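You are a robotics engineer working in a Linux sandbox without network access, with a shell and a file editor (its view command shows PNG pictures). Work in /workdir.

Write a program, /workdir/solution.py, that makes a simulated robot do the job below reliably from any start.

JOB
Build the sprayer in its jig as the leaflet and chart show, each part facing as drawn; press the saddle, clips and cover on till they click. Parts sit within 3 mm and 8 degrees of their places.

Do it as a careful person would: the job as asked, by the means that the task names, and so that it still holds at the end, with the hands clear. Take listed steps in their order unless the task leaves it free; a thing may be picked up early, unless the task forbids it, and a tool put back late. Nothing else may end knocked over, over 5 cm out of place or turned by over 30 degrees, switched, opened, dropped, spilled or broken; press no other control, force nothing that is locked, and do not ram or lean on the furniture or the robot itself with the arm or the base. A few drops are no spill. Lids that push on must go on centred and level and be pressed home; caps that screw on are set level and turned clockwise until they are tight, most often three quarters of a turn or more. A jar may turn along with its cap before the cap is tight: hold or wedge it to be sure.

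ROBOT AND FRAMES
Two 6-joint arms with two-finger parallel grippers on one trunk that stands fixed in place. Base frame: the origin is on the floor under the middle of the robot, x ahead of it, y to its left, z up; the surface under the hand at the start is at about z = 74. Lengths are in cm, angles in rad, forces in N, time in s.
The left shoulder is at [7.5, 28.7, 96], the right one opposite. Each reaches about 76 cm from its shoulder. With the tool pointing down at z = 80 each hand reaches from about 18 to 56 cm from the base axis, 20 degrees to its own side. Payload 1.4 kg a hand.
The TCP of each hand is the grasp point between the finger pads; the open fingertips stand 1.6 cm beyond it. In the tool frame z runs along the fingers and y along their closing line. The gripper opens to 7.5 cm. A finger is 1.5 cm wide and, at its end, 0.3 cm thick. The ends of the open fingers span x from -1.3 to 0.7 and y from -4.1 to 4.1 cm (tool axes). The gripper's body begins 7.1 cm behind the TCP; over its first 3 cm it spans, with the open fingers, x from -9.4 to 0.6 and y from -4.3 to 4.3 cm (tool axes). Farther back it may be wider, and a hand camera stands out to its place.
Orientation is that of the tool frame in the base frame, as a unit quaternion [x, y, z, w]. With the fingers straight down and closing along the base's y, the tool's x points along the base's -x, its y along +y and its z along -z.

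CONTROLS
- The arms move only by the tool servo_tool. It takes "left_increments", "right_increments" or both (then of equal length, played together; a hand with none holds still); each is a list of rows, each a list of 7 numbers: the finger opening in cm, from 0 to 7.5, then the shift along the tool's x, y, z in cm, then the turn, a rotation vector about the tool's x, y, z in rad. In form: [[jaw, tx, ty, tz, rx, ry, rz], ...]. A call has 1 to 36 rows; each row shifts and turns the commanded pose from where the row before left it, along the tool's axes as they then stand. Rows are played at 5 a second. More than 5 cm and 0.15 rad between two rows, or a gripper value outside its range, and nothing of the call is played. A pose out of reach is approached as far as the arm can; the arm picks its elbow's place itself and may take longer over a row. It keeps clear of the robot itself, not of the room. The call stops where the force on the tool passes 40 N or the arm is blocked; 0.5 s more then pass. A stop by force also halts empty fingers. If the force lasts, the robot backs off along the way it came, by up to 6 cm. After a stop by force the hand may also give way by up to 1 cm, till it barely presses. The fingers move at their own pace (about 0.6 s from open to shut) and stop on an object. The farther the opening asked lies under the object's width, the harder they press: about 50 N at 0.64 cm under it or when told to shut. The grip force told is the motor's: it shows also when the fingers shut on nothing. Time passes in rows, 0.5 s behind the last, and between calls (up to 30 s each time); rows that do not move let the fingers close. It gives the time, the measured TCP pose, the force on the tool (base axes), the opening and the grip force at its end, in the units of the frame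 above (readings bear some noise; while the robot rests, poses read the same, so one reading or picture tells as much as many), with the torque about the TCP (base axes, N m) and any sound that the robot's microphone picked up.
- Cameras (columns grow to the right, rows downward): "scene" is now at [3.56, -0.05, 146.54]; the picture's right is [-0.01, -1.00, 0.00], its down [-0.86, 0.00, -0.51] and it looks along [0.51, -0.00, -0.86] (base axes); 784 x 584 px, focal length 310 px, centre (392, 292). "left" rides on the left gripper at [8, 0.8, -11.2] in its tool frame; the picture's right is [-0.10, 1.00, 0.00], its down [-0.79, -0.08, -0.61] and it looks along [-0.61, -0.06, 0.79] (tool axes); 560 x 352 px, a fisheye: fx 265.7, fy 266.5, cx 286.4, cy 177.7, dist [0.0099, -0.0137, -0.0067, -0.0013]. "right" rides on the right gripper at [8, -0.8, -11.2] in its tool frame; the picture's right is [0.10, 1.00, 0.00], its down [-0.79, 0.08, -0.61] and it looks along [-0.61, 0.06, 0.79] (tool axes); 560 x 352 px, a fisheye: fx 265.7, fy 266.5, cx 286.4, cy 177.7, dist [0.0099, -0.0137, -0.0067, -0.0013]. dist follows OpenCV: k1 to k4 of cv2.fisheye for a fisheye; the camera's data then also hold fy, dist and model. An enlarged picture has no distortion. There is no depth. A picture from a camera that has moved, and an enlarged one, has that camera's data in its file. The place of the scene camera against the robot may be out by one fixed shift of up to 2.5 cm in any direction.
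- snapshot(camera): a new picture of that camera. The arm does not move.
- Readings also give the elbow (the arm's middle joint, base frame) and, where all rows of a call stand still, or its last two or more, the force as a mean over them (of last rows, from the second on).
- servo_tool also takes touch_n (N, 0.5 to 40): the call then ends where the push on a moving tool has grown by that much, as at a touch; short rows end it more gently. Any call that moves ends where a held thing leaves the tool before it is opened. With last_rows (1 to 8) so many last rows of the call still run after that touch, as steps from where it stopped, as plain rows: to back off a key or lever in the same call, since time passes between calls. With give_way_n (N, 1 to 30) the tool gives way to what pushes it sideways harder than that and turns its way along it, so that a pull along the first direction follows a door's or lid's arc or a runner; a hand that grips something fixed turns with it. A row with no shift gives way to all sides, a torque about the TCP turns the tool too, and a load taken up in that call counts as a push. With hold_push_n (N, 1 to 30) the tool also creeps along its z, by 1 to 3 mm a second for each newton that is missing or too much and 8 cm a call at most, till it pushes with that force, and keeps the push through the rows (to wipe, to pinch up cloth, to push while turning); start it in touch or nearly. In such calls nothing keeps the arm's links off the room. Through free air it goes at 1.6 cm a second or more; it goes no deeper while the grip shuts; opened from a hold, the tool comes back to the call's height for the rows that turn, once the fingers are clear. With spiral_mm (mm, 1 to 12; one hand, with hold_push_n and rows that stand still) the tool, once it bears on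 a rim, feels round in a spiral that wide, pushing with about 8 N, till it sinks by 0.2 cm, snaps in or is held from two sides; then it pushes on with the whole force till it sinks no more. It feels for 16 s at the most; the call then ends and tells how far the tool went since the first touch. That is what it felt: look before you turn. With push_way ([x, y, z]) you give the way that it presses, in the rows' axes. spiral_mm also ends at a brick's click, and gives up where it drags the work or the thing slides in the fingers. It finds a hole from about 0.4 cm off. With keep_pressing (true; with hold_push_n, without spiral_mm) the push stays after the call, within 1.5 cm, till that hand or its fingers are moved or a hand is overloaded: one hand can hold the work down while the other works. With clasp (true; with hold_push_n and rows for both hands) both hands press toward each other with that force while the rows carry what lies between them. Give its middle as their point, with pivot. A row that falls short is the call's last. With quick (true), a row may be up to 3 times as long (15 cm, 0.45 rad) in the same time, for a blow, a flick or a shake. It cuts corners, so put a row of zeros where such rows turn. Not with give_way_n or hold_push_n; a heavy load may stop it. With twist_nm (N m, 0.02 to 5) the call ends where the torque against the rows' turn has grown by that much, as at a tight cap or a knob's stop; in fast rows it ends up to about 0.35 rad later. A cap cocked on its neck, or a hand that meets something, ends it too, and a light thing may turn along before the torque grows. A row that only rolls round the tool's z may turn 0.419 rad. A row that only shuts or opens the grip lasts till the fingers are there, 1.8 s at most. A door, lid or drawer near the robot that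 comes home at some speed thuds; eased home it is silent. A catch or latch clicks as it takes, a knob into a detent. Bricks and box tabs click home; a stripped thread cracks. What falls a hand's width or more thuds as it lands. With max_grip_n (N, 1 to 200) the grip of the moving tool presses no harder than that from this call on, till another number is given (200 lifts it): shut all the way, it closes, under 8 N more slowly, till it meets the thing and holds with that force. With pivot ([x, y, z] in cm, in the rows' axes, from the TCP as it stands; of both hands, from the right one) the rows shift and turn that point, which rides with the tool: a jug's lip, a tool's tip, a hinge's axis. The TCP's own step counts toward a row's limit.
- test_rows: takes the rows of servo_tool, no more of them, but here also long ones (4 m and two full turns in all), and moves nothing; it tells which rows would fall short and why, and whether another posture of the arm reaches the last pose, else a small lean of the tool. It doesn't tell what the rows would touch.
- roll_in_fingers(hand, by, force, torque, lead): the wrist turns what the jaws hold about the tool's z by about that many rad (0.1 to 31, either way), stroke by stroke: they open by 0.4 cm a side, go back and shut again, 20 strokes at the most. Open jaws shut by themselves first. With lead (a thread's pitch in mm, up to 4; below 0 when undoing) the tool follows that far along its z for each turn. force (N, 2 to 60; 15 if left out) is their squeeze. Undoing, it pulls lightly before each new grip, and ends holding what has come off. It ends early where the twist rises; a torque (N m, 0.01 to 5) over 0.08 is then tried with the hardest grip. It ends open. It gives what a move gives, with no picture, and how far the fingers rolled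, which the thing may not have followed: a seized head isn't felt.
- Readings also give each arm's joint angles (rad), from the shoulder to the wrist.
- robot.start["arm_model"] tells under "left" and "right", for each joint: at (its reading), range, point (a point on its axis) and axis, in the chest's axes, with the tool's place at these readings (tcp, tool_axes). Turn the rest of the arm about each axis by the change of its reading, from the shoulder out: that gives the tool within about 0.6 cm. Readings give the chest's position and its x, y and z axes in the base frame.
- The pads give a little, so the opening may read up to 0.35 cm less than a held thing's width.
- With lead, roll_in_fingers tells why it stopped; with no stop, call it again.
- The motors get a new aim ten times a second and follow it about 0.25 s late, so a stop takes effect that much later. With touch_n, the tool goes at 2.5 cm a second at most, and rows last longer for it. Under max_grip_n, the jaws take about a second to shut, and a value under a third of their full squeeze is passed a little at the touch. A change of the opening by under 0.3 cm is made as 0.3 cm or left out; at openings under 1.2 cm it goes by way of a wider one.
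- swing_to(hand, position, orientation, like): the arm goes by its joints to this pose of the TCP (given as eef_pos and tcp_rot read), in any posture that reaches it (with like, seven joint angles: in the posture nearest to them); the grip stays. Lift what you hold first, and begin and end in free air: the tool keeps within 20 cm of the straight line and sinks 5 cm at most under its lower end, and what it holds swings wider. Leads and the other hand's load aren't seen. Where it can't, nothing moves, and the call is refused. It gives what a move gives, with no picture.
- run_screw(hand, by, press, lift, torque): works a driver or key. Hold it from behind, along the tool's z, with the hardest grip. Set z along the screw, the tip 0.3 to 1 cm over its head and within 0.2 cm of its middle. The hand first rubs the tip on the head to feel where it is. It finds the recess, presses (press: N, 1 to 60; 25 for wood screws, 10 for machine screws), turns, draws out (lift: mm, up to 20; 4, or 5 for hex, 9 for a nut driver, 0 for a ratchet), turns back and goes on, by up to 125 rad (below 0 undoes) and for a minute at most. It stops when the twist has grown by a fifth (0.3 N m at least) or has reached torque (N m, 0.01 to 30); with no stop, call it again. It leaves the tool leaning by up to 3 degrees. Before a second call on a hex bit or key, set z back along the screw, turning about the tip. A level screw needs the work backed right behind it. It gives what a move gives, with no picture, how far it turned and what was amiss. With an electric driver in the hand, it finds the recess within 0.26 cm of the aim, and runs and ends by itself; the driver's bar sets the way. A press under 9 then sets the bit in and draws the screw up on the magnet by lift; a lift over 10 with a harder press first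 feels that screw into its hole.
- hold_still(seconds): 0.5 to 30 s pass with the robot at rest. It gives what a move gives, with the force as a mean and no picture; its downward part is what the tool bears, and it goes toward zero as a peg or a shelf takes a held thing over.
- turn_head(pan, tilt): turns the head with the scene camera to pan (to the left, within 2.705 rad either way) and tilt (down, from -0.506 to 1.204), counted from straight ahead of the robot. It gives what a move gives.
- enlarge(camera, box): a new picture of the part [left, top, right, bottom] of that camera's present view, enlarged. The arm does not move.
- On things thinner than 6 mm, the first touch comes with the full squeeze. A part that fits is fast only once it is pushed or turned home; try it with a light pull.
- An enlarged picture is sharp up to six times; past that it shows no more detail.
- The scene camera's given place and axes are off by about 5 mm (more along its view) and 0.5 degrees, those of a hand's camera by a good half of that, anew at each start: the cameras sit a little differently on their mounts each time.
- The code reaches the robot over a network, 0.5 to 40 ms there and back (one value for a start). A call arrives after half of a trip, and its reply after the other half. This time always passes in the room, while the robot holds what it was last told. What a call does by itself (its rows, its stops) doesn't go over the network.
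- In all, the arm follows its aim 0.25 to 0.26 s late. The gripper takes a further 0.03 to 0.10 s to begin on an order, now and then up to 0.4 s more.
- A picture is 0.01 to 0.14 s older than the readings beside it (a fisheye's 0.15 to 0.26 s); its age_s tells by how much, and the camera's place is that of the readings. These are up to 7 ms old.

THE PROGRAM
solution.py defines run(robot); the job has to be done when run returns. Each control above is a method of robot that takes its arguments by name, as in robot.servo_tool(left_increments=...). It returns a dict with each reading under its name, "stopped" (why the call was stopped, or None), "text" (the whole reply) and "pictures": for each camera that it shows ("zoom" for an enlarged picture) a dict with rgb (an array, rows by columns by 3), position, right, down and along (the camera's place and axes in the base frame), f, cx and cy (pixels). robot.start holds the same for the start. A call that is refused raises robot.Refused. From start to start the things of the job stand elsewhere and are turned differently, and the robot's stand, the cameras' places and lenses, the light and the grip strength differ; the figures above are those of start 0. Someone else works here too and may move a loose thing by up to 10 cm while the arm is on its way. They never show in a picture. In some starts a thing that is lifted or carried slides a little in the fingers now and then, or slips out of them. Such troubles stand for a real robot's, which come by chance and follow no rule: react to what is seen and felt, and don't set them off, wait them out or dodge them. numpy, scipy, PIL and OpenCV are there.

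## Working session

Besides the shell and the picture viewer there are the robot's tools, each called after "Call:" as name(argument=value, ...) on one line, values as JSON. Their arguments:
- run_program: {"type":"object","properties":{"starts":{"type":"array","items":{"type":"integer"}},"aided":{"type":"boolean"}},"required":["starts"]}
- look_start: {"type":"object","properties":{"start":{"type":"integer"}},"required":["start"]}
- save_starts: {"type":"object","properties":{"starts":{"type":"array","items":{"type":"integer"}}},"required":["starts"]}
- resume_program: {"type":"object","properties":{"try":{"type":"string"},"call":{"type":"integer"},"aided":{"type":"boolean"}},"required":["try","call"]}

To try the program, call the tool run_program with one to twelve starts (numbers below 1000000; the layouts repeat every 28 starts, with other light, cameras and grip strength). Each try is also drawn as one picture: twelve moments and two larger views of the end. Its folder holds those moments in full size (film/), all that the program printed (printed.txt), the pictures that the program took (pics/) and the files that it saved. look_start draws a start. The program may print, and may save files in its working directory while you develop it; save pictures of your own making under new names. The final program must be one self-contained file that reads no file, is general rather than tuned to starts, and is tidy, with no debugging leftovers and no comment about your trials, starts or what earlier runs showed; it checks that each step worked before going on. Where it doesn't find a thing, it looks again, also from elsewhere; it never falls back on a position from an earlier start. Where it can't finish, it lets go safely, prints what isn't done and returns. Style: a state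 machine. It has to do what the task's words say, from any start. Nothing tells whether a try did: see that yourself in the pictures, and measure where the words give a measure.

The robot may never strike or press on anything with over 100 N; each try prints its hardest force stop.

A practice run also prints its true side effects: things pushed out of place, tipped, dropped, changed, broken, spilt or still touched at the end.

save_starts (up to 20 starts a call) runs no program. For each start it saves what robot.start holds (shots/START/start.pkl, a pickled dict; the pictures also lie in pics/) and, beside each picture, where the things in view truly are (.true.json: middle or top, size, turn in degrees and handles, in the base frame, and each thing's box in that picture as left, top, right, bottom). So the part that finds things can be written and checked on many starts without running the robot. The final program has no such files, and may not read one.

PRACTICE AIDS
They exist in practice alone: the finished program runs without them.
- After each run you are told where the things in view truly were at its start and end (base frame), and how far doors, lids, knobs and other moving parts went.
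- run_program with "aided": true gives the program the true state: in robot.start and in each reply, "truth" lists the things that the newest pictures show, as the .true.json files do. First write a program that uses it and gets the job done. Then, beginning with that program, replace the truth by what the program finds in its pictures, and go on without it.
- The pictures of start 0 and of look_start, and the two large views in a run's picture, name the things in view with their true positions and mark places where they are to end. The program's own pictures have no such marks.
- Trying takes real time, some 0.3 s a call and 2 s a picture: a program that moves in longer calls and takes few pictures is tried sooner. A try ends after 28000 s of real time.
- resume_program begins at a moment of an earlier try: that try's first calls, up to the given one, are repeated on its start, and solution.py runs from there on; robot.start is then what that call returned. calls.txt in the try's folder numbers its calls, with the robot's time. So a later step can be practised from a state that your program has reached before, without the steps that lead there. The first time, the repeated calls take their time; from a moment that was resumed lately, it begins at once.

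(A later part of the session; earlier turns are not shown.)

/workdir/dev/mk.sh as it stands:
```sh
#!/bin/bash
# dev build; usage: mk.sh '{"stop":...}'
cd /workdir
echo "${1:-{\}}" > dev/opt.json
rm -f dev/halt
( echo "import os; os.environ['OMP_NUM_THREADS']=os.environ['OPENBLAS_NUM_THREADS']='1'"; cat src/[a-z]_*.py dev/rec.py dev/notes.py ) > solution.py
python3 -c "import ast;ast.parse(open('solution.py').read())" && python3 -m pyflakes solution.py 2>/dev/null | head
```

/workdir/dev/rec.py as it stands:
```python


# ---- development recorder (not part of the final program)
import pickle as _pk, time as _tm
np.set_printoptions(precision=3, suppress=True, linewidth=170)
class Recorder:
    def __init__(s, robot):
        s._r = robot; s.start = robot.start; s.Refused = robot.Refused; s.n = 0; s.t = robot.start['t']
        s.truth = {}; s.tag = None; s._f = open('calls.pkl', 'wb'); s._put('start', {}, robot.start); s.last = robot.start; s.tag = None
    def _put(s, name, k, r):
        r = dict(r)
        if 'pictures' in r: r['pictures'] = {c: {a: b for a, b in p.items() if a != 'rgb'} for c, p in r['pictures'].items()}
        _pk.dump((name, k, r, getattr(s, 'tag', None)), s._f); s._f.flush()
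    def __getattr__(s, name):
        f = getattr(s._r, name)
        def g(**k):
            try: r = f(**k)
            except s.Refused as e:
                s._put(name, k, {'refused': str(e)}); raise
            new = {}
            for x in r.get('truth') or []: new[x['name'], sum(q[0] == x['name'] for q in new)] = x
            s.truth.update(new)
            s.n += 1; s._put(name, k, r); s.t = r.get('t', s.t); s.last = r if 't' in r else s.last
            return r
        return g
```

```bash
cd /workdir; cat src/a_math.py src/b_solid.py src/c_fit.py
```

```text
"""Builds the mist sprayer in its jig with two arms.

The parts, the jig and the grippers are described by small solid models. Every pose is
measured by fitting these models to the edges in the cameras' pictures. A state machine
takes the leaflet's steps in order: find, plan, pick, (turn over), seat, press, check.
Lengths are in cm, angles in rad, forces in N.
"""
import functools
import itertools
import math
import re
from collections import Counter, namedtuple

import cv2
import numpy as np
from scipy.linalg import block_diag
from scipy.spatial.transform import Rotation

# ---------------------------------------------------------------- rigid motions

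EX, EY, EZ = np.eye(3)
DEG = math.pi / 180


def pose(rot=np.eye(3), at=(0, 0, 0)):
    """A 4 x 4 rigid motion, or a stack of them."""
    rot, at = np.asarray(rot), np.asarray(at)
    T = np.zeros(np.broadcast_shapes(rot.shape[:-2], at.shape[:-1]) + (4, 4))
    T[..., :3, :3], T[..., :3, 3], T[..., 3, 3] = rot, at, 1
    return T


def inv(T):
    back = np.swapaxes(T[..., :3, :3], -1, -2)
    return pose(back, -(back @ T[..., :3, 3:])[..., 0])


def apply(T, points):
    """Points moved by a pose; a stack of poses gives a stack of point sets."""
    points = np.asarray(points)
    at = T[..., None, :3, 3] if T.ndim > 2 and points.ndim > 1 else T[..., :3, 3]
    return points @ np.swapaxes(T[..., :3, :3], -1, -2) + at


def shifted(T, by):
    return pose(T[..., :3, :3], T[..., :3, 3] + by)


def norm(v):
    return float(np.linalg.norm(v))


def unit(v):
    v = np.asarray(v, float)
    return v / (np.linalg.norm(v, axis=-1, keepdims=True) + 1e-12)


def spin(axis, angle):
    """Rotation about the axis with this number, for one angle or an array of them."""
    i, j = (axis + 1) % 3, (axis + 2) % 3
    rot = np.zeros(np.shape(angle) + (3, 3))
    rot[..., axis, axis] = 1
    rot[..., i, i] = rot[..., j, j] = np.cos(angle)
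    rot[..., j, i] = np.sin(angle)
    rot[..., i, j] = -rot[..., j, i]
    return rot


def rx(angle):
    return spin(0, angle)


def ry(angle):
    return spin(1, angle)


def rz(angle):
    return spin(2, angle)


def turn(vector):
    return cv2.Rodrigues(np.asarray(vector, float))[0]


def rotvec(rot):
    return Rotation.from_matrix(rot[:3, :3]).as_rotvec()


def angle_between(a, b):
    return math.acos(max(-1.0, min(1.0, float(unit(a) @ unit(b)))))


def aligning(a, b):
    """The smallest rotation that takes direction a to direction b."""
    axis = np.cross(a, b)
    if norm(axis) < 1e-9:
        axis = np.cross(a, EX if abs(unit(a)[0]) < 0.9 else EY)
    return turn(unit(axis) * angle_between(a, b))


def moved(T, twist, pivot):
    """T after a turn twist[3:] about the pivot and a shift twist[:3]."""
    rot = turn(twist[3:])
    return pose(rot, pivot - rot @ pivot + twist[:3]) @ T


def twist_between(A, B, pivot):
    """The twist about the pivot that moves A to B."""
    D = B @ inv(A)
    return np.r_[apply(D, pivot) - pivot, rotvec(D)]


def blend(A, B, f):
    return moved(A, f * twist_between(A, B, A[:3, 3]), A[:3, 3])


def spread(shift, rot, axes=None):
    """Information matrix of a pose known to within these standard deviations."""
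    info = np.diag(1 / np.r_[np.ones(3) * shift, np.ones(3) * rot] ** 2)
    if axes is None:
        return info
    B = np.kron(np.eye(2), axes[:3, :3])
    return B @ info @ B.T


# ---------------------------------------------------------------- solids

PAINTS = ['any', 'grey', 'silver', 'white', 'cream', 'black', 'red', 'orange', 'brass', 'yellow',
          'green', 'teal', 'blue', 'navy', 'purple', 'table', 'hand']
PAINT = {name: i for i, name in enumerate(PAINTS)}


class Piece:
    """A convex solid between two rings of corners; its edges are rounded by bevel."""

    def __init__(self, ring0, ring1, paint, bevel=0.0, sharp=True):
        a, b = np.asarray(ring0, float), np.asarray(ring1, float)
        n = len(a)
        self.corners = np.vstack([a, b])
        self.paint, self.bevel, self.sharp = PAINT[paint], bevel, sharp
        self.middle = self.corners.mean(0)
        self.radius = np.linalg.norm(self.corners - self.middle, axis=1).max()
        i = np.arange(n)
        j = (i + 1) % n
        caps = [np.cross(r - r.mean(0), r[j] - r.mean(0)).sum(0) for r in (a, b)]
        normals = unit(np.vstack([np.cross(b[j] - a, b - a[j]), caps]))
        on_face = np.vstack([(a + a[j] + b + b[j]) / 4, a.mean(0), b.mean(0)])
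        normals *= np.sign(((on_face - self.middle) * normals).sum(1))[:, None]
        self.normals, self.offsets = normals, (on_face * normals).sum(1)
        self.ends = np.r_[np.c_[i, j], np.c_[i, j] + n, np.c_[i, i + n]]
        self.faces = np.r_[np.c_[i, np.full(n, n)], np.c_[i, np.full(n, n + 1)], np.c_[i, (i - 1) % n]]


def ring(outline, axis, level):
    outline = np.asarray(outline, float)
    return np.insert(outline, axis, level, axis=1)


def prism(outline, axis, lo, hi, paint, bevel=0.0, sharp=True):
    """The outline, given in the two other coordinates, drawn out along an axis."""
    return Piece(ring(outline, axis, lo), ring(outline, axis, hi), paint, bevel, sharp)


def rectangle(u, v):
    return [(u[0], v[0]), (u[1], v[0]), (u[1], v[1]), (u[0], v[1])]


def box(x, y, z, paint, bevel=0.0, sharp=True):
    return prism(rectangle(x, y), 2, z[0], z[1], paint, bevel, sharp)


def circle(radius, at=(0, 0), sides=24):
    a = (np.arange(sides) + 0.5) * 2 * np.pi / sides
    return np.c_[np.cos(a), np.sin(a)] * radius * (1 + 3.3 / sides ** 2) + at


def rod(radius, axis, lo, hi, paint, at=(0, 0), bevel=0.0, sides=24):
    return prism(circle(radius, at, sides), axis, lo, hi, paint, bevel)


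def about(middle, half):
    return middle - half, middle + half


class Solid:
    """A rigid set of convex pieces."""

    def __init__(self, pieces):
        self.pieces = pieces
        self.corners = np.vstack([p.corners for p in pieces])
        self.lo, self.hi = self.corners.min(0), self.corners.max(0)
        self.middle = (self.lo + self.hi) / 2
        self.radius = np.linalg.norm(self.corners - self.middle, axis=1).max()
        self.middles = np.array([p.middle for p in pieces])
        self.radii = np.array([p.radius for p in pieces])
        self.paints = np.array([p.paint for p in pieces])
        self.piece_lo = np.array([p.corners.min(0) for p in pieces])
        self.piece_hi = np.array([p.corners.max(0) for p in pieces])
        self.edges = np.vstack([p.corners[p.ends] for p in pieces])
        self.edge_normals = np.vstack([p.normals[p.faces] for p in pieces])
        self.edge_piece = np.concatenate([np.full(len(p.ends), i) for i, p in enumerate(pieces)])
        self.edge_bevel = np.array([p.bevel for p in pieces])[self.edge_piece]
        self.edge_sharp = np.array([p.sharp for p in pieces])[self.edge_piece]
        self.edge_smooth = (self.edge_normals[:, 0] * self.edge_normals[:, 1]).sum(1) > 0.85

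    def cast(self, T, origin, rays, hits):
        """Lowers hits (distance, paint, normal) where unit rays meet this solid sooner."""
        o = apply(inv(T), origin)
        local = rays @ T[:3, :3]
        to = self.middles - o
        reach = np.sqrt(np.maximum((to ** 2).sum(1) - self.radii ** 2, 0))
        reach[reach == 0] = -1e9
        near = to @ local.T > reach[:, None]
        for k in np.flatnonzero(near.any(1)):
            piece, rows = self.pieces[k], np.flatnonzero(near[k])
            slope = local[rows] @ piece.normals.T
            t = (piece.offsets - piece.normals @ o) / np.where(np.abs(slope) < 1e-12, 1e-12, slope)
            entering = np.where(slope < 0, t, -1e9)
            enter, leave = entering.max(1), np.where(slope >= 0, t, 1e9).min(1)
            met = (enter < leave) & (enter > 0) & (enter < hits[0][rows])
            rows = rows[met]
            hits[0][rows], hits[1][rows] = enter[met], piece.paint
            hits[2][rows] = piece.normals[entering[met].argmax(1)] @ T[:3, :3].T

    def clearance(self, points, cap):
        """Distance of local points from this solid, negative inside, at most cap."""
        out = np.full(len(points), float(cap))
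        rows = np.flatnonzero(((points > self.lo - cap) & (points < self.hi + cap)).all(1))
        if not len(rows):
            return out
        points = points[rows]
        near = ((self.piece_hi > points.min(0) - cap) & (self.piece_lo < points.max(0) + cap)).all(1)
        best = out[rows]
        for k in np.flatnonzero(near):
            piece = self.pieces[k]
            best = np.minimum(best, (points @ piece.normals.T - piece.offsets).max(1))
        out[rows] = best
        return out


def cast(things, origin, rays):
    """Distance, paint and normal of what each ray meets first among (solid, pose) pairs."""
    hits = np.full(len(rays), 1e6), np.zeros(len(rays), int), np.zeros((len(rays), 3))
    for solid, T in things:
        solid.cast(T, origin, rays, hits)
    return hits


# ---------------------------------------------------------------- pictures and model fitting

# Colour of each paint as (log red/green, log blue/green) once grey is balanced, and its tolerance.
HUES = {'red': (1.05, -0.04, 0.28), 'orange': (0.47, -1.0, 0.24), 'brass': (0.23, -0.98, 0.22),
        'yellow': (0.2, -1.1, 0.2), 'green': (-0.6, -0.47, 0.28), 'teal': (-1.0, 0.03, 0.28),
        'blue': (-0.46, 0.52, 0.24), 'navy': (-0.17, 0.5, 0.2), 'purple': (0.25, 0.59, 0.24),
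        'table': (-0.24, 0.29, 0.26)}

# Range of brightness of the paints that have no colour.
SHADES = {'black': (-1, 0.38), 'hand': (-1, 0.46), 'grey': (0.1, 9), 'silver': (0.05, 9), 'cream': (0.2, 9),
          'white': (0.23, 9)}


def chroma(colours):
    c = np.log(np.maximum(colours, 0) + 0.025)
    return c[..., 0] - c[..., 1], c[..., 2] - c[..., 1]


def likeness(colours, paint):
    """How well balanced colours, scaled to a table brightness of 0.3, fit a paint (0 to 1)."""
    name = PAINTS[paint]
    u, v = chroma(colours)
    strength = np.hypot(u, v)
    if name in HUES:
        u0, v0, tolerance = HUES[name]
        off = np.arctan2(u * v0 - v * u0, u * u0 + v * v0)
        share = strength / math.hypot(u0, v0)
        return np.exp(-0.5 * (off / tolerance) ** 2) * np.clip((share - 0.2) / 0.25, 0, 1)
    if name == 'any':
        return np.ones(u.shape, np.float32)
    light = colours.mean(-1)
    plain = np.exp(-0.5 * (strength / {'silver': 0.45, 'cream': 0.28}.get(name, 0.21)) ** 2)
    low, high = SHADES[name]
    return plain * np.clip(np.minimum(light - low, high - light) / 0.13, 0, 1)


def balance(raw):
    """The gain that makes the grey things among these colours grey, and the table 0.3 bright."""
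    colours = raw.reshape(-1, 3) / np.float32(255)
    u, v = chroma(colours)
    light = colours.mean(1)
    plain = (np.hypot(u, v) < 0.2) & (light > 0.3) & (light < 0.9)
    table = (v - u > 0.35) & (v - u < 0.95) & (np.abs(u + v) < 0.25)
    tint, levels = np.ones(3), [(0.0, 0.03)]
    if plain.mean() > 0.04:
        tint = np.median(light[plain, None] / colours[plain], 0)
        levels.append((math.log(0.55 / np.median(light[plain])), 0.3 * plain.mean()))
    if table.mean() > 0.04:
        levels.append((math.log(0.3 / np.median(light[table])), table.mean()))
    values, weights = zip(*levels)
    return tint * math.exp(np.average(values, weights=weights))


class View:
    """An undistorted picture, its camera's pose and the gain that balances its colours."""

    def __init__(self, raw, T, f, centre, gain=1.0):
        self.raw, self.T, self.f, self.centre, self.gain = raw, T, f, centre, gain
        self.size = np.array(raw.shape[1::-1])
        self.blurred = {}
        self.others = []

    @classmethod
    def of(cls, picture):
        u, _, v = np.linalg.svd(np.stack([picture[k] for k in ('right', 'down', 'along')], 1))
        return cls(picture['rgb'], pose(u @ v, picture['position']), picture['f'],
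                   np.array([picture['cx'], picture['cy']]) - 0.5, balance(picture['rgb'][::6, ::6]))

    def cut(self, low, side, shrink=1.0):
        """The box of these sides, from this pixel on, as a view of its own."""
        side = np.ceil(np.broadcast_to(side, 2)).astype(int)
        size = np.round(side * shrink).astype(int)
        patch = cv2.getRectSubPix(self.raw, tuple(side.tolist()), tuple((low + (side - 1) / 2).tolist()))
        view = View(cv2.resize(patch, tuple(size.tolist()), interpolation=cv2.INTER_AREA), self.T,
                    self.f * size[0] / side[0], (self.centre - low + 0.5) * size / side - 0.5, self.gain)
        view.others = self.others
        return view

    def around(self, point, radius, pixels=None):
        """What lies within a radius of a point, shrunk to so many pixels a side."""
        half = math.ceil(radius * self.scale(point))
        return self.cut(np.round(self.project(point)) - half, 2 * half, pixels / (2 * half) if pixels else 1.0)

    def whole(self, scale):
        """The whole view, shrunk to so many pixels for a cm of the table."""
        return self.cut(np.zeros(2), self.size, min(1.0, scale / self.scale(self.on_level(self.size / 2, TABLE_Z))))

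    def smooth(self, sigma):
        if sigma not in self.blurred:
            colours = self.raw.astype(np.float32) * (np.float32(self.gain) / 255)
            self.blurred[sigma] = cv2.GaussianBlur(colours, (0, 0), sigma)
        return self.blurred[sigma]

    def pixels(self):
        return np.stack(np.meshgrid(np.arange(self.size[0]), np.arange(self.size[1])), -1)

    def project(self, points):
        c = apply(inv(self.T), points)
        return self.centre + self.f * c[..., :2] / np.maximum(c[..., 2:], 1e-3)

    def rays(self, pixels):
        d = (np.asarray(pixels, float) - self.centre) / self.f
        return unit(np.concatenate([d, np.ones(d.shape[:-1] + (1,))], -1)) @ self.T[:3, :3].T

    def on_level(self, pixels, z):
        rays, eye = self.rays(pixels), self.T[:3, 3]
        return eye + rays * ((z - eye[2]) / rays[..., 2:])

    def scale(self, point):
        """Pixels per cm at a point."""
        return self.f / max(1.0, (point - self.T[:3, 3]) @ self.T[:3, 2])

    def shows(self, pixels, margin=3):
        return ((pixels > margin) & (pixels < self.size - 1 - margin)).all(-1)

    def colours(self, pixels, sigma=0.6):
        flat = pixels.reshape(len(pixels), -1, 2).astype(np.float32)
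        out = cv2.remap(self.smooth(sigma), flat[..., 0], flat[..., 1], cv2.INTER_LINEAR,
                        borderMode=cv2.BORDER_REPLICATE)
        return out.reshape(pixels.shape[:-1] + (3,))


Edges = namedtuple('Edges', 'points pixels normals paints contrast weights index along')


def visible_edges(solid, T, view, step=5.0, most=900):
    """Points on the solid's edges that the view should show, with what lies on both sides."""
    eye = view.T[:3, 3]
    ends, normals = apply(T, solid.edges), solid.edge_normals @ T[:3, :3].T
    facing = (normals * (eye - ends.mean(1))[:, None]).sum(2) > 0
    outline = facing[:, 0] ^ facing[:, 1]
    ahead = ((ends - eye) @ view.T[:3, 2] > 1.5).all(1)
    flat = view.project(ends)
    inside = ((flat.max(1) > 0) & (flat.min(1) < view.size)).all(1)
    crease = facing.all(1) & ~solid.edge_smooth & (solid.edge_bevel < 0.12)
    index = np.flatnonzero((outline | crease) & ahead & inside & solid.edge_sharp)
    length = np.minimum(np.linalg.norm(flat[index, 1] - flat[index, 0], axis=1), 900)
    step = max(step, length.sum() / (3 * most))
    counts = np.diff(np.floor(np.r_[0, np.cumsum(length / step)]).astype(int))
    first = np.repeat(np.cumsum(counts) - counts, counts)
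    along = (np.arange(counts.sum()) - first + 0.5) / np.repeat(counts, counts)
    index = np.repeat(index, counts)
    run = ends[index, 1] - ends[index, 0]
    sharp = ends[index, 0] + along[:, None] * run
    pixels = view.project(sharp)
    tangent = unit(view.project(sharp + 0.01 * unit(run)) - pixels)
    across = np.c_[tangent[:, 1], -tangent[:, 0]]
    pair = normals[index]
    outward = unit(np.cross(run, sharp - eye))
    outward *= np.where((outward * pair.sum(1)).sum(1) < 0, -1, 1)[:, None]
    outward = np.where(outline[index, None], outward, unit(pair.sum(1)))
    core = pair.sum(1) / np.maximum(1 + (pair[:, 0] * pair[:, 1]).sum(1), 0.3)[:, None]
    points = sharp + solid.edge_bevel[index, None] * (outward - core)
    rounded = solid.edge_bevel[index] / np.linalg.norm(run, axis=1)
    keep = view.shows(pixels) & ((np.minimum(along, 1 - along) > rounded) | (rounded > 0.15))
    rows = np.flatnonzero(keep)
    n = len(rows)
    probes = np.vstack([pixels[rows] + s * across[rows] for s in (0, -1.3, 1.3)])
    depth, paint, normal = cast([(solid, T)] + view.others, eye, view.rays(probes))
    depth, paint, normal = depth.reshape(3, n), paint.reshape(3, n), normal.reshape(3, n, 3)
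    distance = np.linalg.norm(sharp[rows] - eye, axis=1)
    differs = (paint[1] != paint[2]) | ((normal[1] * normal[2]).sum(1) < 0.85) | (
        np.abs(depth[1] - depth[2]) > 0.7)
    hand = (paint[1:] == PAINT['hand']) & (depth[1:] < distance) & (solid.paints[0] != PAINT['hand'])
    seen = (depth[0] > distance - 0.04) & differs & ~hand.any(0)
    height = eye[2] + depth[1:] * view.rays(pixels[rows])[:, 2]
    contrast = normal[2, :, 2] - normal[1, :, 2] + np.clip(0.5 * (height[1] - height[0]), -0.6, 0.6)
    contrast = np.where(paint[1] == paint[2], contrast, 0)
    weights = np.where(paint[1] == paint[2], np.clip(np.abs(contrast), 0.15, 0.8), 1.0)
    chosen = np.flatnonzero(seen)
    if len(chosen) > most:
        chosen = chosen[np.linspace(0, len(chosen) - 1, most).astype(int)]
    rows = rows[chosen]
    return Edges(points[rows], view.project(points[rows]), across[rows], paint[1:, chosen].T,
                 contrast[chosen], weights[chosen], index[rows], along[rows])


def edge_evidence(view, edges, reach):
    """Offsets across each edge point at which the picture has a fitting edge, and their strength."""
    stride = max(1.0, reach / 14)
    offsets = np.arange(-reach - 2 * stride, reach + 2.1 * stride, stride)
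    tangent = np.c_[-edges.normals[:, 1], edges.normals[:, 0]]
    line = edges.pixels[:, None] + offsets[:, None] * edges.normals[:, None]
    sigma = 0.6 * round(stride)
    colours = sum(view.colours(line + s * tangent[:, None], sigma) for s in (-1.5, 0, 1.5)) / 3
    change = colours[:, 2:] - colours[:, :-2]
    slope = np.linalg.norm(change, axis=2)
    left, mid, right = slope[:, :-2], slope[:, 1:-1], slope[:, 2:]
    peak = (mid >= left) & (mid > right)
    places = offsets[2:-2] + stride * peak * 0.5 * (left - right) / np.minimum(left - 2 * mid + right, -1e-6)
    floor = 0.025 + 0.09 * colours[:, 2:-2].mean(2)
    strength = peak * mid ** 2 / (mid ** 2 + floor ** 2)
    sides = colours[:, :-4], colours[:, 4:]
    for side in (0, 1):
        for paint in set(edges.paints[:, side]) - {PAINT['any']}:
            rows = np.flatnonzero(edges.paints[:, side] == paint)
            strength[rows] *= 0.1 + 0.9 * likeness(sides[side][rows], paint)
            if PAINTS[paint] in HUES or PAINTS[paint] == 'black':
                rows = rows[edges.paints[rows, 1 - side] == PAINT['any']]
                strength[rows] *= 1 - 0.7 * likeness(sides[1 - side][rows], paint)
    brighter = np.sign(change[:, 1:-1].sum(2))
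    wrong = brighter * edges.contrast[:, None] < -0.25
    return places, np.where(wrong, 0.25, 1) * strength * view.shows(line[:, 2:-2], 1)


def edge_jacobian(view, edges, pivot):
    """Pixels that each edge point moves across its edge for a twist about the pivot."""
    c = apply(inv(view.T), edges.points)
    n = edges.normals
    pull = np.c_[n, -(n * c[:, :2]).sum(1) / c[:, 2]] * (view.f / c[:, 2:]) @ view.T[:3, :3].T
    return np.c_[pull, np.cross(edges.points - pivot, pull)]


def matched(places, strength, expected, sigma):
    """Soft choice among each point's candidates: the weight of the match and its offset."""
    share = strength * np.exp(-0.5 * ((places - expected[:, None]) / sigma) ** 2)
    total = share.sum(1)
    return total / (total + 0.12), (share * places).sum(1) / (total + 1e-9), total


def best_shift(view, edges, reach):
    """The shift of the picture, within reach pixels, that lays most edge points on edges."""
    stride = max(1, round(reach / 22))
    rows = np.linspace(0, len(edges.pixels) - 1, min(350, len(edges.pixels))).astype(int)
    part = Edges(*(a[rows] for a in edges))
    grid = np.arange(-reach, reach + 0.1, stride)
    shifts = np.stack(np.meshgrid(grid, grid), -1).reshape(-1, 2)
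    gap = 0.8 * stride + 0.8
    score = np.zeros(len(shifts))
    for paints in {tuple(p) for p in part.paints}:
        k = np.flatnonzero((part.paints == paints).all(1))
        at = part.pixels[k, None] + shifts
        a, b = (view.colours(at + s * part.normals[k, None], 0.6 * stride) for s in (-gap, gap))
        slope = ((a - b) ** 2).sum(2)
        fit = slope / (slope + (0.04 + 0.07 * (a + b).mean(2)) ** 2)
        fit *= (0.1 + 0.9 * likeness(a, paints[0])) * (0.1 + 0.9 * likeness(b, paints[1]))
        fit *= np.where(np.sign((b - a).sum(2)) * part.contrast[k, None] < -0.25, 0.25, 1)
        score += part.weights[k] @ np.where(view.shows(at, 0), fit, 0.15)
    score *= 1 - 0.15 * (shifts ** 2).sum(1) / reach ** 2
    return shifts[score.argmax()]


Fit = namedtuple('Fit', 'T info score count')
SIZE_DOUBT = 0.018


def fit_pose(solid, T, views, info, reach=0.4, pivot=None, search=0.0, mean=None, most=900):
    """The solid's pose that best fits the views.

    info is the information matrix, about the pivot, of the expected pose (mean, else T).
    reach and search are how far, in cm, edges are looked for and the whole is shifted first.
    The solid may look a little larger or smaller than it is, so its size tells its distance only roughly.
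    """
    mean = T if mean is None else mean
    pivot = apply(T, solid.middle) if pivot is None else pivot
    if search:
        view = views[0]
        edges = visible_edges(solid, T, view, most=most)
        if len(edges.pixels) > 8:
            scale = view.scale(edges.points.mean(0))
            shift = best_shift(view, edges, search * scale) / scale
            T = shifted(T, view.T[:3, :2] @ shift)
    size = 0.0
    for span in (reach, reach / 2, reach / 4, 0):
        sets = []
        for view in views:
            edges = visible_edges(solid, T, view, most=most)
            if len(edges.pixels):
                pixels = max(3.0, span * view.scale(edges.points.mean(0)))
                J, sight_line = edge_jacobian(view, edges, pivot), edges.points.mean(0) - view.T[:3, 3]
                swell = J[:, :3] @ sight_line * SIZE_DOUBT / solid.radius
                sets.append((edges.weights, np.c_[J, swell], pixels, *edge_evidence(view, edges, pixels)))
        if not sets:
            return Fit(T, info, 0.0, 0)
        prior = block_diag(info, 1)
        off, change = np.r_[twist_between(mean, T, pivot), 0], np.r_[np.zeros(6), size]
        for share in (0.6, 0.5, 0.42, 0.35, 0.3, 0.27, 0.27):
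            total, pull, hit, count = prior.copy(), -prior @ off, 0.0, 0.0
            for weights, J, pixels, places, strength in sets:
                sigma = max(0.8, share * pixels)
                sure, offset, _ = matched(places, strength, J @ change, sigma)
                w = weights * sure / (4 * sigma ** 2) * min(1, 200 / len(J))
                total += J.T @ (w[:, None] * J)
                pull += J.T @ (w * offset)
                hit += weights @ np.minimum(1, 1.6 * matched(places, strength, J @ change, 1.3)[2])
                count += weights.sum()
            change = np.linalg.solve(total, pull)
        T, size, score = moved(T, change[:6], pivot), change[6], hit / count
    note_size(size * SIZE_DOUBT / solid.radius)  #dev
    return Fit(T, np.linalg.inv(np.linalg.inv(total)[:6, :6]), score, count)
```

```bash
cd /workdir; cat src/e_models.py; dev/mk.sh '{}'
```

```text
# ---------------------------------------------------------------- shapes of the things
# Frame of the sprayer: x from the handle to the barrel, y from the jet to the motor,
# z up from the shell's rim. Each part's own frame has these axes when it is seated.

TABLE_Z = 74.0
PLATE = 1.0
SHELL_IN_JIG = (0.02, 0.04, 2.95)
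BARREL = 6.0
HANDLE_POSTS = [(2.0, 8.3), (2.0, 0.9), (-8.14, 8.31), (-8.14, 1.3)]
BARREL_POSTS = [(8.15, 10.0), (3.85, 10.0), (7.965, 1.2), (8.05, -9.8), (3.94, -9.8)]


def rounded(x, y, radius, grow=0.0):
    """Outline of a rectangle with round corners, grown on every side."""
    corners = [(x[1] - radius, y[1] - radius), (x[0] + radius, y[1] - radius),
               (x[0] + radius, y[0] + radius), (x[1] - radius, y[0] + radius)]
    angles = (np.arange(4)[:, None] + np.arange(5) / 4) * np.pi / 2
    return (np.array(corners)[:, None] + (radius + grow) * np.stack([np.cos(angles), np.sin(angles)], -1)
            ).reshape(-1, 2)


def handle_outline(grow=0.0, back=2.99):
    return rounded((-9.25, back), (0.19, 9.31), 1.36, grow)


def window_outline(grow=0.0):
    return rounded((-7.23, 1.29), (1.70, 5.70), 0.89, grow)


def loft(loops, paint, sharp=True):
    """A closed band whose cross sections run through the loops, given as (outline, level)."""
    sections = np.stack([ring(outline, 2, level) for outline, level in loops], 1)
    return [Piece(a, b, paint, sharp=sharp) for a, b in zip(sections, np.roll(sections, -1, 0))]


def chamfered(axis, face, way, thick, span, floor, top, chamfer, paint):
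    """A wall that faces against way along the axis, with a lead-in at its top."""
    profile = [(face, floor), (face + way * thick, floor), (face + way * thick, top),
               (face + way * chamfer, top), (face, top - chamfer)]
    return prism(profile, 1 - axis, *span, paint)


def guides(axis, middle, half, thick, span, floor, top):
    return [chamfered(axis, middle + way * half, way, thick, span, floor, top, 0.15, 'grey') for way in (-1, 1)]


def cradle(axis, place, half, bed, ribs, floor, top=-0.05):
    """Ribs across the axis and two end stops round a part with these half sizes."""
    thin = half[axis] < 0.5
    pieces = guides(1 - axis, place[1 - axis], half[1 - axis], 0.21,
                    about(place[axis], min(0.6, half[axis] + 0.21)), floor, -0.4)
    for rib in ribs:
        spans = [about(place[axis], half[axis]), about(rib, 0.205)]
        pieces += guides(axis, place[axis], half[axis], 0.21 if thin else 0.3, spans[1], floor, top)
        pieces.append(box(spans[axis], spans[1 - axis], (floor, bed), 'grey'))
    return pieces


def ledges(axis, place, reach, bed, floor, top):
    """The two pockets that take the legs of a clip whose width lies along the axis."""
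    pieces = []
    for way in (-1, 1):
        spans = [about(place[axis], 0.657), sorted(place[1 - axis] + way * np.array(reach))]
        pieces += guides(axis, place[axis], 0.657, 0.25, spans[1], floor, top)
        pieces.append(box(spans[axis], spans[1 - axis], (floor, bed), 'grey'))
    return pieces


SEATS = {'water pump': (BARREL, 2.053, 0.14), 'pump motor': (BARREL, 6.706, 0.04),
         'inlet valve': (BARREL, -5.994, 0.29), 'inline filter': (BARREL, -2.294, 0.045),
         'brass jet': (BARREL, -9.551, 0.047), 'lamp board': (BARREL, -7.947, 0.05),
         'trigger switch': (2.143, 4.003, 0.27), 'battery cell': (-3.276, 7.509, 0.25),
         'charging board': (-8.09, 4.702, 0.0), 'control board': (-3.022, 0.768, 0.0),
         'far cell clip': (-1.77, 7.509, 0.6), 'near cell clip': (-4.778, 7.509, 0.6),
         'motor saddle': (BARREL, 6.706, 0.64), 'vented cover': (0, 0, 0)}


def shell_solid():
    deep, floor = -2.3, -1.64
    pieces = [rod(1.42, 0, 2.13, 2.89, 'grey', (-6.02, 0.05), bevel=0.1),
              prism(circle(0.3, (-6.02, 0.05), 8), 0, 1.6, 2.13, 'grey', sharp=False)]
    for way in (-1, 1):
        end = [(3.25, 0), (8.75, 0), (8.5, -1.2), (7.2, -2.2), (4.8, -2.2), (3.5, -1.2)]
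        pieces += [box(sorted(BARREL + way * np.array([2.75, 3.05])), (-11.1, 11.1), (-0.5, 0), 'grey'),
                   box(sorted(BARREL + way * np.array([3.05, 3.25])), (-0.24, 9.38), (-0.5, 0), 'grey'),
                   prism(end, 1, *sorted((way * 10.7, way * 11.1)), 'grey')]
    for a in np.arange(8) * np.pi / 8:
        section = [(BARREL + r * math.cos(t), -0.45 - (r - 1.0) * math.sin(t))
                   for r, t in ((2.75, a), (3.05, a), (3.05, a + np.pi / 8), (2.75, a + np.pi / 8))]
        pieces.append(prism(section, 1, -11.1, 11.1, 'grey', sharp=False))
    for outer, inner, low in ((handle_outline(), handle_outline(-0.31), floor),
                              (window_outline(0.31), window_outline(), -1.95)):
        pieces += loft([(outer, low), (outer, 0), (inner, 0), (inner, low)], 'grey')
    pieces += loft([(handle_outline(-0.2), -1.95), (handle_outline(), floor), (window_outline(0.1), floor),
                    (window_outline(0.1), -1.95)], 'grey', sharp=False)
    for outside, inside, way in ((0.19, 0.5, 1), (9.31, 9.0, -1)):
        pieces += [box((1.4, 2.9), sorted((outside, inside)), (floor, 0), 'grey'),
                   prism([(2.9, inside), (1.9, inside), (2.9, inside + way)], 2, floor, 0, 'grey', sharp=False)]
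    for posts, top in ((BARREL_POSTS, 1.165), (HANDLE_POSTS, 1.05)):
        pieces += [rod(0.265, 2, -1.5, top, 'grey', at, sides=12) for at in posts]
    pieces += cradle(0, SEATS['pump motor'], (1.387, 2.136), -1.31, (8.307, 5.104), deep)
    pieces += cradle(0, SEATS['water pump'], (1.336, 1.784), -1.16, (3.252, 1.851), deep)
    pieces += cradle(0, SEATS['inline filter'], (0.935, 1.63), -0.855, (-1.196, -3.39), deep)
    pieces += cradle(0, SEATS['inlet valve'], (0.937, 1.136), -0.76, (-5.243, -6.746), deep)
    pieces += cradle(0, SEATS['brass jet'], (0.835, 0.836), -0.753, (-9.149,), deep)
    pieces += cradle(1, SEATS['lamp board'], (1.738, 0.113), -1.55, (4.546, 7.454), deep)
    pieces += cradle(1, SEATS['battery cell'], (3.294, 0.938), -0.653, (-0.368, -6.184), floor, top=0.26)
    pieces += cradle(0, SEATS['trigger switch'], (0.354, 1.435), -0.75, (5.0, 3.0), floor)
    pieces += cradle(1, SEATS['control board'], (3.548, 0.113), -1.3, (0.187, -6.231), floor)
    pieces += cradle(0, SEATS['charging board'], (0.113, 2.04), -1.3, (6.41, 3.0), floor)
    for name in ('far cell clip', 'near cell clip'):
        pieces += ledges(0, SEATS[name], (0.956, 1.416), -0.25, floor, 0.15)
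    return Solid(pieces + ledges(1, SEATS['motor saddle'], (1.416, 1.877), -0.36, deep, 0.05))


def cover_solid():
    pieces = []
    for radius, top, span in ((3.05, 2.53, (-11.1, 11.1)), (3.25, 2.75, (-0.24, 9.38))):
        dome = [(BARREL + radius * math.cos(a), 0.7 + (top - 0.7) * math.sin(a)) for a in np.linspace(0, np.pi, 17)]
        pieces.append(prism([(BARREL + radius, 0)] + dome + [(BARREL - radius, 0)], 1, *span, 'white'))
    edge = [(0, 0)] + [(0.26 * (1 - math.cos(a)), 1.68 + 0.26 * math.sin(a)) for a in np.linspace(0, np.pi / 2, 4)]
    pieces += loft([(handle_outline(-inset, 4.5), z) for inset, z in edge]
                   + [(window_outline(inset), z) for inset, z in edge[::-1]], 'white')
    return Solid(pieces + [rod(0.32, 2, 1.93, 1.944, 'any', at, sides=12) for at in HANDLE_POSTS])


# The jig's blocks: the axis they face along, their inner face, the way outward, and their span.
BLOCKS = [(1, 9.426, 1, (-5.01, -1.5)), (1, 0.156, -1, (-5.01, -1.5)), (0, -9.293, -1, (3.03, 6.55)),
          (0, 9.348, 1, (5.04, 8.05)), (0, 9.237, 1, (-10.28, -8.05)), (0, 2.823, -1, (-10.28, -8.05))]
BLOCK_THICKNESS, BLOCK_HEIGHT = 1.25, 2.82


def jig_solid():
    pads = [((-8.84, -7.63), (1.02, 8.57), 1.0), ((4.83, 7.25), (8.05, 9.06), 0.38),
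            ((4.83, 7.25), (0.51, 2.53), 0.28), ((4.83, 7.25), (-9.57, -8.56), 0.38)]
    return Solid([box((-11.25, 11.25), (-13.1, 13.1), (-PLATE, 0), 'grey', bevel=0.1)]
                 + [chamfered(axis, face, way, BLOCK_THICKNESS, span, 0, BLOCK_HEIGHT, 0.4, 'blue')
                    for axis, face, way, span in BLOCKS]
                 + [box(x, y, (0, height), 'blue') for x, y, height in pads])


def kitting_board(rails, slots):
    """A board with pairs of rails, as (axis, place, half gap, half length, height), and slots."""
    for axis, place, reach in slots:
        for way in (-1, 1):
            rails = rails + [(axis, np.add(place, way * reach * np.eye(2)[1 - axis]), 0.11, 0.25, 1.1)]
    pieces = [box((-5.5, 5.5), (-12.5, 12.5), (-0.8, 0), 'grey', bevel=0.08)]
    for axis, place, gap, length, height in rails:
        for way in (-1, 1):
            spans = [sorted(place[axis] + way * np.array([gap, gap + 0.25])), about(place[1 - axis], length)]
            pieces.append(box(spans[axis], spans[1 - axis], (0, height), 'grey'))
    return Solid(pieces)


def arch(axis, outer, inner, half_height, paint):
    """A clip or saddle whose legs stand apart along the axis and thicken toward the feet."""
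    bar, top = half_height - 0.25, inner + 0.25
    legs = [[(way * top, bar), (way * outer, -half_height), (way * (inner + 0.12), -half_height),
             (way * inner, 0.2 - half_height), (way * inner, bar)] for way in (-1, 1)]
    return ([prism(rectangle((-top, top), (bar, half_height)), 1 - axis, -0.595, 0.595, paint, 0.05)]
            + [prism(leg, 1 - axis, -0.595, 0.595, paint) for leg in legs])


def banded(radius, axis, levels, paints):
    return [rod(radius, axis, lo, hi, paint, bevel=0.06 * (lo == levels[0] or hi == levels[-1]))
            for lo, hi, paint in zip(levels, levels[1:], paints)]


Pad = namedtuple('Pad', 'axis span patches')


def pad(axis, half_width, *patches):
    """Two opposite faces that the fingers may hold, with their patches in the other two coordinates."""
    return Pad(axis, (-half_width, half_width), patches)


class Kind:
    """What is known of a sort of part: its shape, where to hold it, its symmetry and how it can lie."""

    def __init__(self, pieces, paint, pads, entry, round_axis=None, two_way=False, snaps=False,
                 weight_at=(0, 0, 0), press_at=(), solid_pieces=0):
        self.solid = pieces if isinstance(pieces, Solid) else Solid(pieces)
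        self.paint, self.pads, self.entry = PAINT[paint], pads, entry
        self.round_axis, self.snaps = round_axis, snaps
        self.weight_at = np.array(weight_at, float)
        self.press_at = press_at or [(0, 0, self.solid.hi[2])]
        self.reach = np.linalg.norm(self.solid.corners, axis=1).max()
        self.large, self.thin = bool(self.reach > 8), bool(min(self.solid.hi - self.solid.lo) < 0.55)
        self.body = Solid(pieces[:solid_pieces]) if solid_pieces else self.solid
        rolls = np.eye(3)[None] if round_axis is None else spin(round_axis, np.arange(24) * np.pi / 12)
        self.twins = pose(np.concatenate([rolls, rolls @ rz(np.pi)]) if two_way else rolls)
        downs = []
        for down in (-EZ,) if self.large else (-EZ, EZ, -EX, EX, -EY, EY):
            if not any((self.twins[:, :3, :3] @ down @ other > 0.99).any() for other in downs):
                downs.append(down)
        self.lies = [aligning(down, -EZ) for down in downs]

    def lying(self, rot, at=(0, 0, 0)):
        """The pose with this turn in which the part's lowest corner is as high as the point."""
        return pose(rot, at - EZ * (self.solid.corners @ rot[2]).min())

    @functools.cache
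    def ways_to_lie(self):
        """All poses on a level surface that look different, in steps of 15 degrees."""
        poses = []
        for lie, yaw in itertools.product(self.lies, np.arange(24) * np.pi / 12):
            T = self.lying(rz(yaw) @ lie)
            looks = (T @ self.twins)[:, :3, :3]
            if all((looks * other[:3, :3]).sum((1, 2)).max() < 2.99 for other in poses):
                poses.append(T)
        return poses

    def nearest_twin(self, T, other):
        """The pose that looks like T and is turned least from the other."""
        twins = T @ self.twins
        T = twins[(twins[:, :3, :3] * other[:3, :3]).sum((1, 2)).argmax()]
        if self.round_axis is None:
            return T
        axis = self.round_axis
        return pose(aligning(other[:3, axis], T[:3, axis]) @ other[:3, :3], T[:3, 3])

    def apart(self, T, other):
        """Distance and angle between two poses of the part."""
        T = self.nearest_twin(T, other)
        return norm(T[:3, 3] - other[:3, 3]), norm(rotvec(T @ inv(other)))

    def levelled(self, T):
        """The nearest pose in which the part lies on a face, and the angle to it."""
        if self.round_axis is None:
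            ups = np.vstack([T[:3, :3].T, -T[:3, :3].T])
        else:
            axis = T[:3, self.round_axis]
            ups = unit([axis, -axis, EZ - axis * axis[2]])
        up = ups[ups[:, 2].argmax()]
        return pose(aligning(up, EZ) @ T[:3, :3], T[:3, 3]), angle_between(up, EZ)


def square(u, v):
    return (-u, u), (-v, v)


def arch_pads(axis, outer, inner, half_height):
    top = inner + 0.25
    legs = [(sorted((way * inner, way * (top + outer) / 2)), (-half_height, half_height)) for way in (-1, 1)]
    return [pad(axis, outer, ((-0.6, 0.6), (-half_height, half_height - 0.2))),
            pad(1 - axis, 0.6, ((-top, top), (half_height - 0.25, half_height)), *legs)]


def handle_pads(z):
    return [Pad(1, (0.19, 1.70), [((-6.3, 0.4), z)]), Pad(1, (5.70, 9.31), [((-6.3, 0.4), z)]),
            Pad(0, (-9.25, -7.23), [((2.6, 4.8), z)])]


PUMP = Kind([box((-1.29, 1.29), (-0.78, 1.75), (-1.3, 1.3), 'black', bevel=0.15),
             box((-1.29, 1.29), (-1.75, -0.78), (-1.3, 1.3), 'cream', bevel=0.15),
             rod(0.3, 1, -2.29, -1.75, 'cream', (0, -0.11), bevel=0.04, sides=16),
             box((-0.19, 0.19), (0.465, 1.465), (1.3, 1.305), 'white'),
             prism([(-0.64, 0.465), (0.64, 0.465), (0, -0.4)], 2, 1.3, 1.305, 'white')],
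            'black', [pad(1, 1.75, square(1.15, 1.15)), pad(0, 1.3, square(1.6, 1.15)),
                      pad(2, 1.3, square(1.15, 1.6))], entry=1.11)
MOTOR = Kind(banded(1.35, 1, (-2.1, 1.46, 2.1), ('silver', 'red'))
             + [rod(0.35, 1, -2.77, -2.1, 'brass', bevel=0.04, sides=16)],
             'red', [pad(0, 1.35, square(2.0, 0)), pad(1, 2.1, square(1.2, 0.5), square(0.5, 1.2), square(0.9, 0.9))],
             entry=0.91, round_axis=1)
VALVE = Kind([box((-0.9, 0.9), (-1.1, 1.1), (-1.05, 1.05), 'green', bevel=0.13),
              rod(0.35, 0, -2.42, -0.9, 'green', (0, -0.05), bevel=0.05, sides=16)],
             'green', [pad(1, 1.1, square(0.8, 0.95)), pad(0, 0.9, square(1.0, 0.95)), pad(2, 1.05, square(0.8, 1.0))],
             entry=0.71)
FILTER = Kind(banded(0.9, 1, (-1.6, -1.41, -1.11, 1.11, 1.41, 1.6), ('orange', 'white') * 2 + ('orange',)),
              'orange', [pad(0, 0.9, square(1.5, 0)), pad(1, 1.6, square(0.8, 0.3), square(0.3, 0.8), square(0.6, 0.6))],
              entry=0.45, round_axis=1, two_way=True)
JET = Kind([rod(0.8, 1, -0.8, 0.8, 'brass', bevel=0.09), prism(circle(0.7, sides=12), 1, -0.805, 0.805, 'any', sharp=False),
            Piece(ring(circle(0.5, sides=16), 1, -0.8), ring(circle(0.25, sides=16), 1, -1.1), 'black')],
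           'brass', [pad(0, 0.8, square(0.75, 0)), Pad(1, (-1.1, 0.8), [square(0.2, 0.2)])], entry=0.36, round_axis=1)
LAMP = Kind([box((-1.7, 1.7), (-0.08, 0.08), (-1.6, 1.6), 'navy')]
            + [box(about(0.8 * math.cos(a), 0.18), (-0.28, -0.08), about(1.09 * math.sin(a), 0.18), 'cream', bevel=0.02)
               for a in np.arange(6) * np.pi / 3],
            'navy', [pad(1, 0.08, square(1.7, 1.6)), pad(0, 1.7, square(0, 1.6))], entry=1.5, solid_pieces=1)
SWITCH = Kind([box((-0.31, 0.31), (-1.4, 1.4), (-1.02, 1.02), 'black', bevel=0.06),
               box((-0.21, 0.21), (-0.3, 0.3), (1.02, 1.28), 'red', bevel=0.05)],
              'black', [pad(0, 0.31, square(1.35, 1.0)), pad(1, 1.4, square(0.25, 1.0))], entry=0.71, two_way=True)
CELL = Kind(banded(0.9, 0, (-3.25, 2.0, 3.13, 3.25), ('purple', 'red', 'purple'))
            + [prism(circle(0.78, sides=12), 0, -3.255, 3.255, 'any', sharp=False)],
            'purple', [pad(1, 0.9, square(3.1, 0)), pad(0, 3.25, square(0.8, 0.3), square(0.3, 0.8), square(0.6, 0.6))],
            entry=0.3, round_axis=0)
CHARGER = Kind([box((-0.08, 0.08), (-2, 2), (-1.3, 1.3), 'red'),
                box((-0.39, -0.08), (-0.45, 0.45), (0.02, 0.77), 'silver', bevel=0.03),
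                box((-0.22, -0.08), (0.81, 1.2), (0.28, 0.74), 'black')],
               'red', [pad(0, 0.08, square(2.0, 1.3)), pad(1, 2.0, square(0, 1.3))], entry=1.25)
CONTROL = Kind([box((-3.5, 3.5), (-0.08, 0.08), (-1.3, 1.3), 'green'),
                box((0.61, 1.81), (0.08, 0.3), (-0.16, 0.86), 'black', bevel=0.02),
                box((-1.36, -0.67), (0.08, 0.34), (-0.12, 0.52), 'silver', bevel=0.03),
                box((-2.38, -1.88), (0.08, 0.355), (-0.15, 0.49), 'cream', bevel=0.02)],
               'green', [pad(1, 0.08, square(3.5, 1.3)), pad(0, 3.5, square(0, 1.3))], entry=1.25)
CLIP = Kind(arch(1, 1.35, 0.935, 0.83, 'teal'), 'teal', arch_pads(1, 1.35, 0.935, 0.83),
            entry=0.4, two_way=True, snaps=True, weight_at=(0, 0, 0.2))
SADDLE = Kind(arch(0, 1.8, 1.39, 1.0, 'yellow'), 'yellow', arch_pads(0, 1.8, 1.39, 1.0),
              entry=0.41, two_way=True, snaps=True, weight_at=(0, 0, 0.3))
SHELL = Kind(shell_solid(), 'grey', handle_pads((-1.6, 0)), entry=2.1, weight_at=(3.0, 1.7, -1.0))
COVER = Kind(cover_solid(), 'white', handle_pads((0, 1.68)), entry=1.17, snaps=True, weight_at=(3.0, 1.7, 1.3),
             press_at=[(2.0, 1.0, 1.94), (BARREL, -6.0, 2.53), (BARREL, 6.0, 2.75), (-8.2, 4.0, 1.94)])

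LEAFLET = [('lower shell', SHELL), ('water pump', PUMP), ('pump motor', MOTOR), ('inlet valve', VALVE),
           ('inline filter', FILTER), ('brass jet', JET), ('lamp board', LAMP), ('trigger switch', SWITCH),
           ('battery cell', CELL), ('charging board', CHARGER), ('control board', CONTROL),
           ('far cell clip', CLIP), ('near cell clip', CLIP), ('motor saddle', SADDLE), ('vented cover', COVER)]

TABLE = Solid([box((-100, 200), (-200, 200), (TABLE_Z - 4, TABLE_Z), 'table', sharp=False)])
JIG = jig_solid()
KITTING_BOARDS = {
    1: kitting_board([(0, (2.6, 8.05), 1.12, 1.45, 0.5), (0, (2.6, -8.5), 0.82, 1.1, 0.4),
                      (0, (-2.6, -3.0), 0.75, 0.56, 0.4)], [(1, (-2.6, 2.5), 1.45)]),
    -1: kitting_board([(1, (0, 9.8), 0.82, 2.3, 0.4), (0, (2.6, -8.5), 0.38, 1.0, 0.8)],
                      [(1, (0, 4.6), 3.2), (0, (2.6, -1.5), 1.7)])}

# ---------------------------------------------------------------- shape of a hand, in the tool's frame

# Cross sections of a finger: z, back and front edge in x, inner and outer face from the jaw line.
FINGER = np.array([(1.58, -0.58, 0.56, 0.0, 0.23), (-1.2, -3.1, 0.58, 0.03, 0.68), (-3.6, -5.35, 0.6, 0.12, 1.62),
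                   (-4.5, -6.5, 0.6, 0.15, 2.0), (-5.3, -9.4, 0.6, 0.2, 2.3), (-7.1, -9.4, 0.6, 0.2, 2.5)])


def finger_at(z, column):
    return np.interp(z, FINGER[::-1, 0], FINGER[::-1, column])


def hand_solid(gap):
    pieces = []
    for way in (-1, 1):
        rings = [[(x, way * (gap / 2 + y), z) for x, y in rectangle((back, front), (inner, outer))]
                 for z, back, front, inner, outer in FINGER]
        pieces += [Piece(a, b, 'hand', bevel=0.06, sharp=a[0][2] > -2) for a, b in zip(rings, rings[1:])]
    return Solid(pieces + [box((-9.4, 0.7), (-4.6, 4.6), (-10, -6.7), 'hand', sharp=False)])


def camera_mount(side):
    right, along = unit([-0.098 * side, 0.995, 0]), unit([-0.609, -0.06 * side, 0.791])
    return pose(np.stack([right, np.cross(along, right), along], 1), (8, 0.8 * side, -11.18))


def finger_points():
    """Points over the front part of one finger: x, y from the jaw line, z, and y as a share of its thickness."""
    points = []
    for z in np.r_[np.arange(1.6, 0, -0.15), np.arange(0, -4.6, -0.35)]:
        back, front, outer = finger_at(z, 1) - 0.03, finger_at(z, 2) + 0.04, finger_at(z, 4) + 0.04
        across = np.linspace(back, front, 2 + int((front - back) / (0.15 if z > 1.5 else 0.45 if z > -1 else 0.9)))
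        points += [(x, outer, z, 1) for x in across]
        points += [(x, share * outer, z, share) for x in (across if z > 1.5 else (back, front))
                   for share in ((0, 0.25, 0.5, 0.75) if z > 1.5 else (0, 0.35, 0.7) if z > 0 else (0, 0.5))]
    return np.array(points)


def body_points(side):
    """Points round the gripper's body, the wrist and the camera."""
    palm = [(x, y, z) for x in np.linspace(-9.4, 0.6, 5) for y in np.linspace(-4.5, 4.5, 5) for z in (-7.0, -9.5)
            if z > -8 or abs(y) > 4 or x in (-9.4, 0.6)]
    heels = [(x, y, z) for x, z in ((-9.4, -5.3), (-7.5, -4.8)) for y in np.linspace(-3.5, 3.5, 5)]
    wrist = [(x, y, z) for z, radius in ((-13, 3.2), (-18, 5.0), (-23, 5.0)) for x, y in circle(radius, (-4.4, 0), 6)]
    cube = apply(camera_mount(side), list(itertools.product((-1.4, 1.4), (-1.4, 1.4), (-2.9, 0))))
    return np.vstack([palm, heels, wrist, cube, [(x, 0.4 * side, -12.5) for x in (2, 5)]])


FINGER_POINTS = finger_points()
BODY_POINTS = {side: body_points(side) for side in (1, -1)}
```

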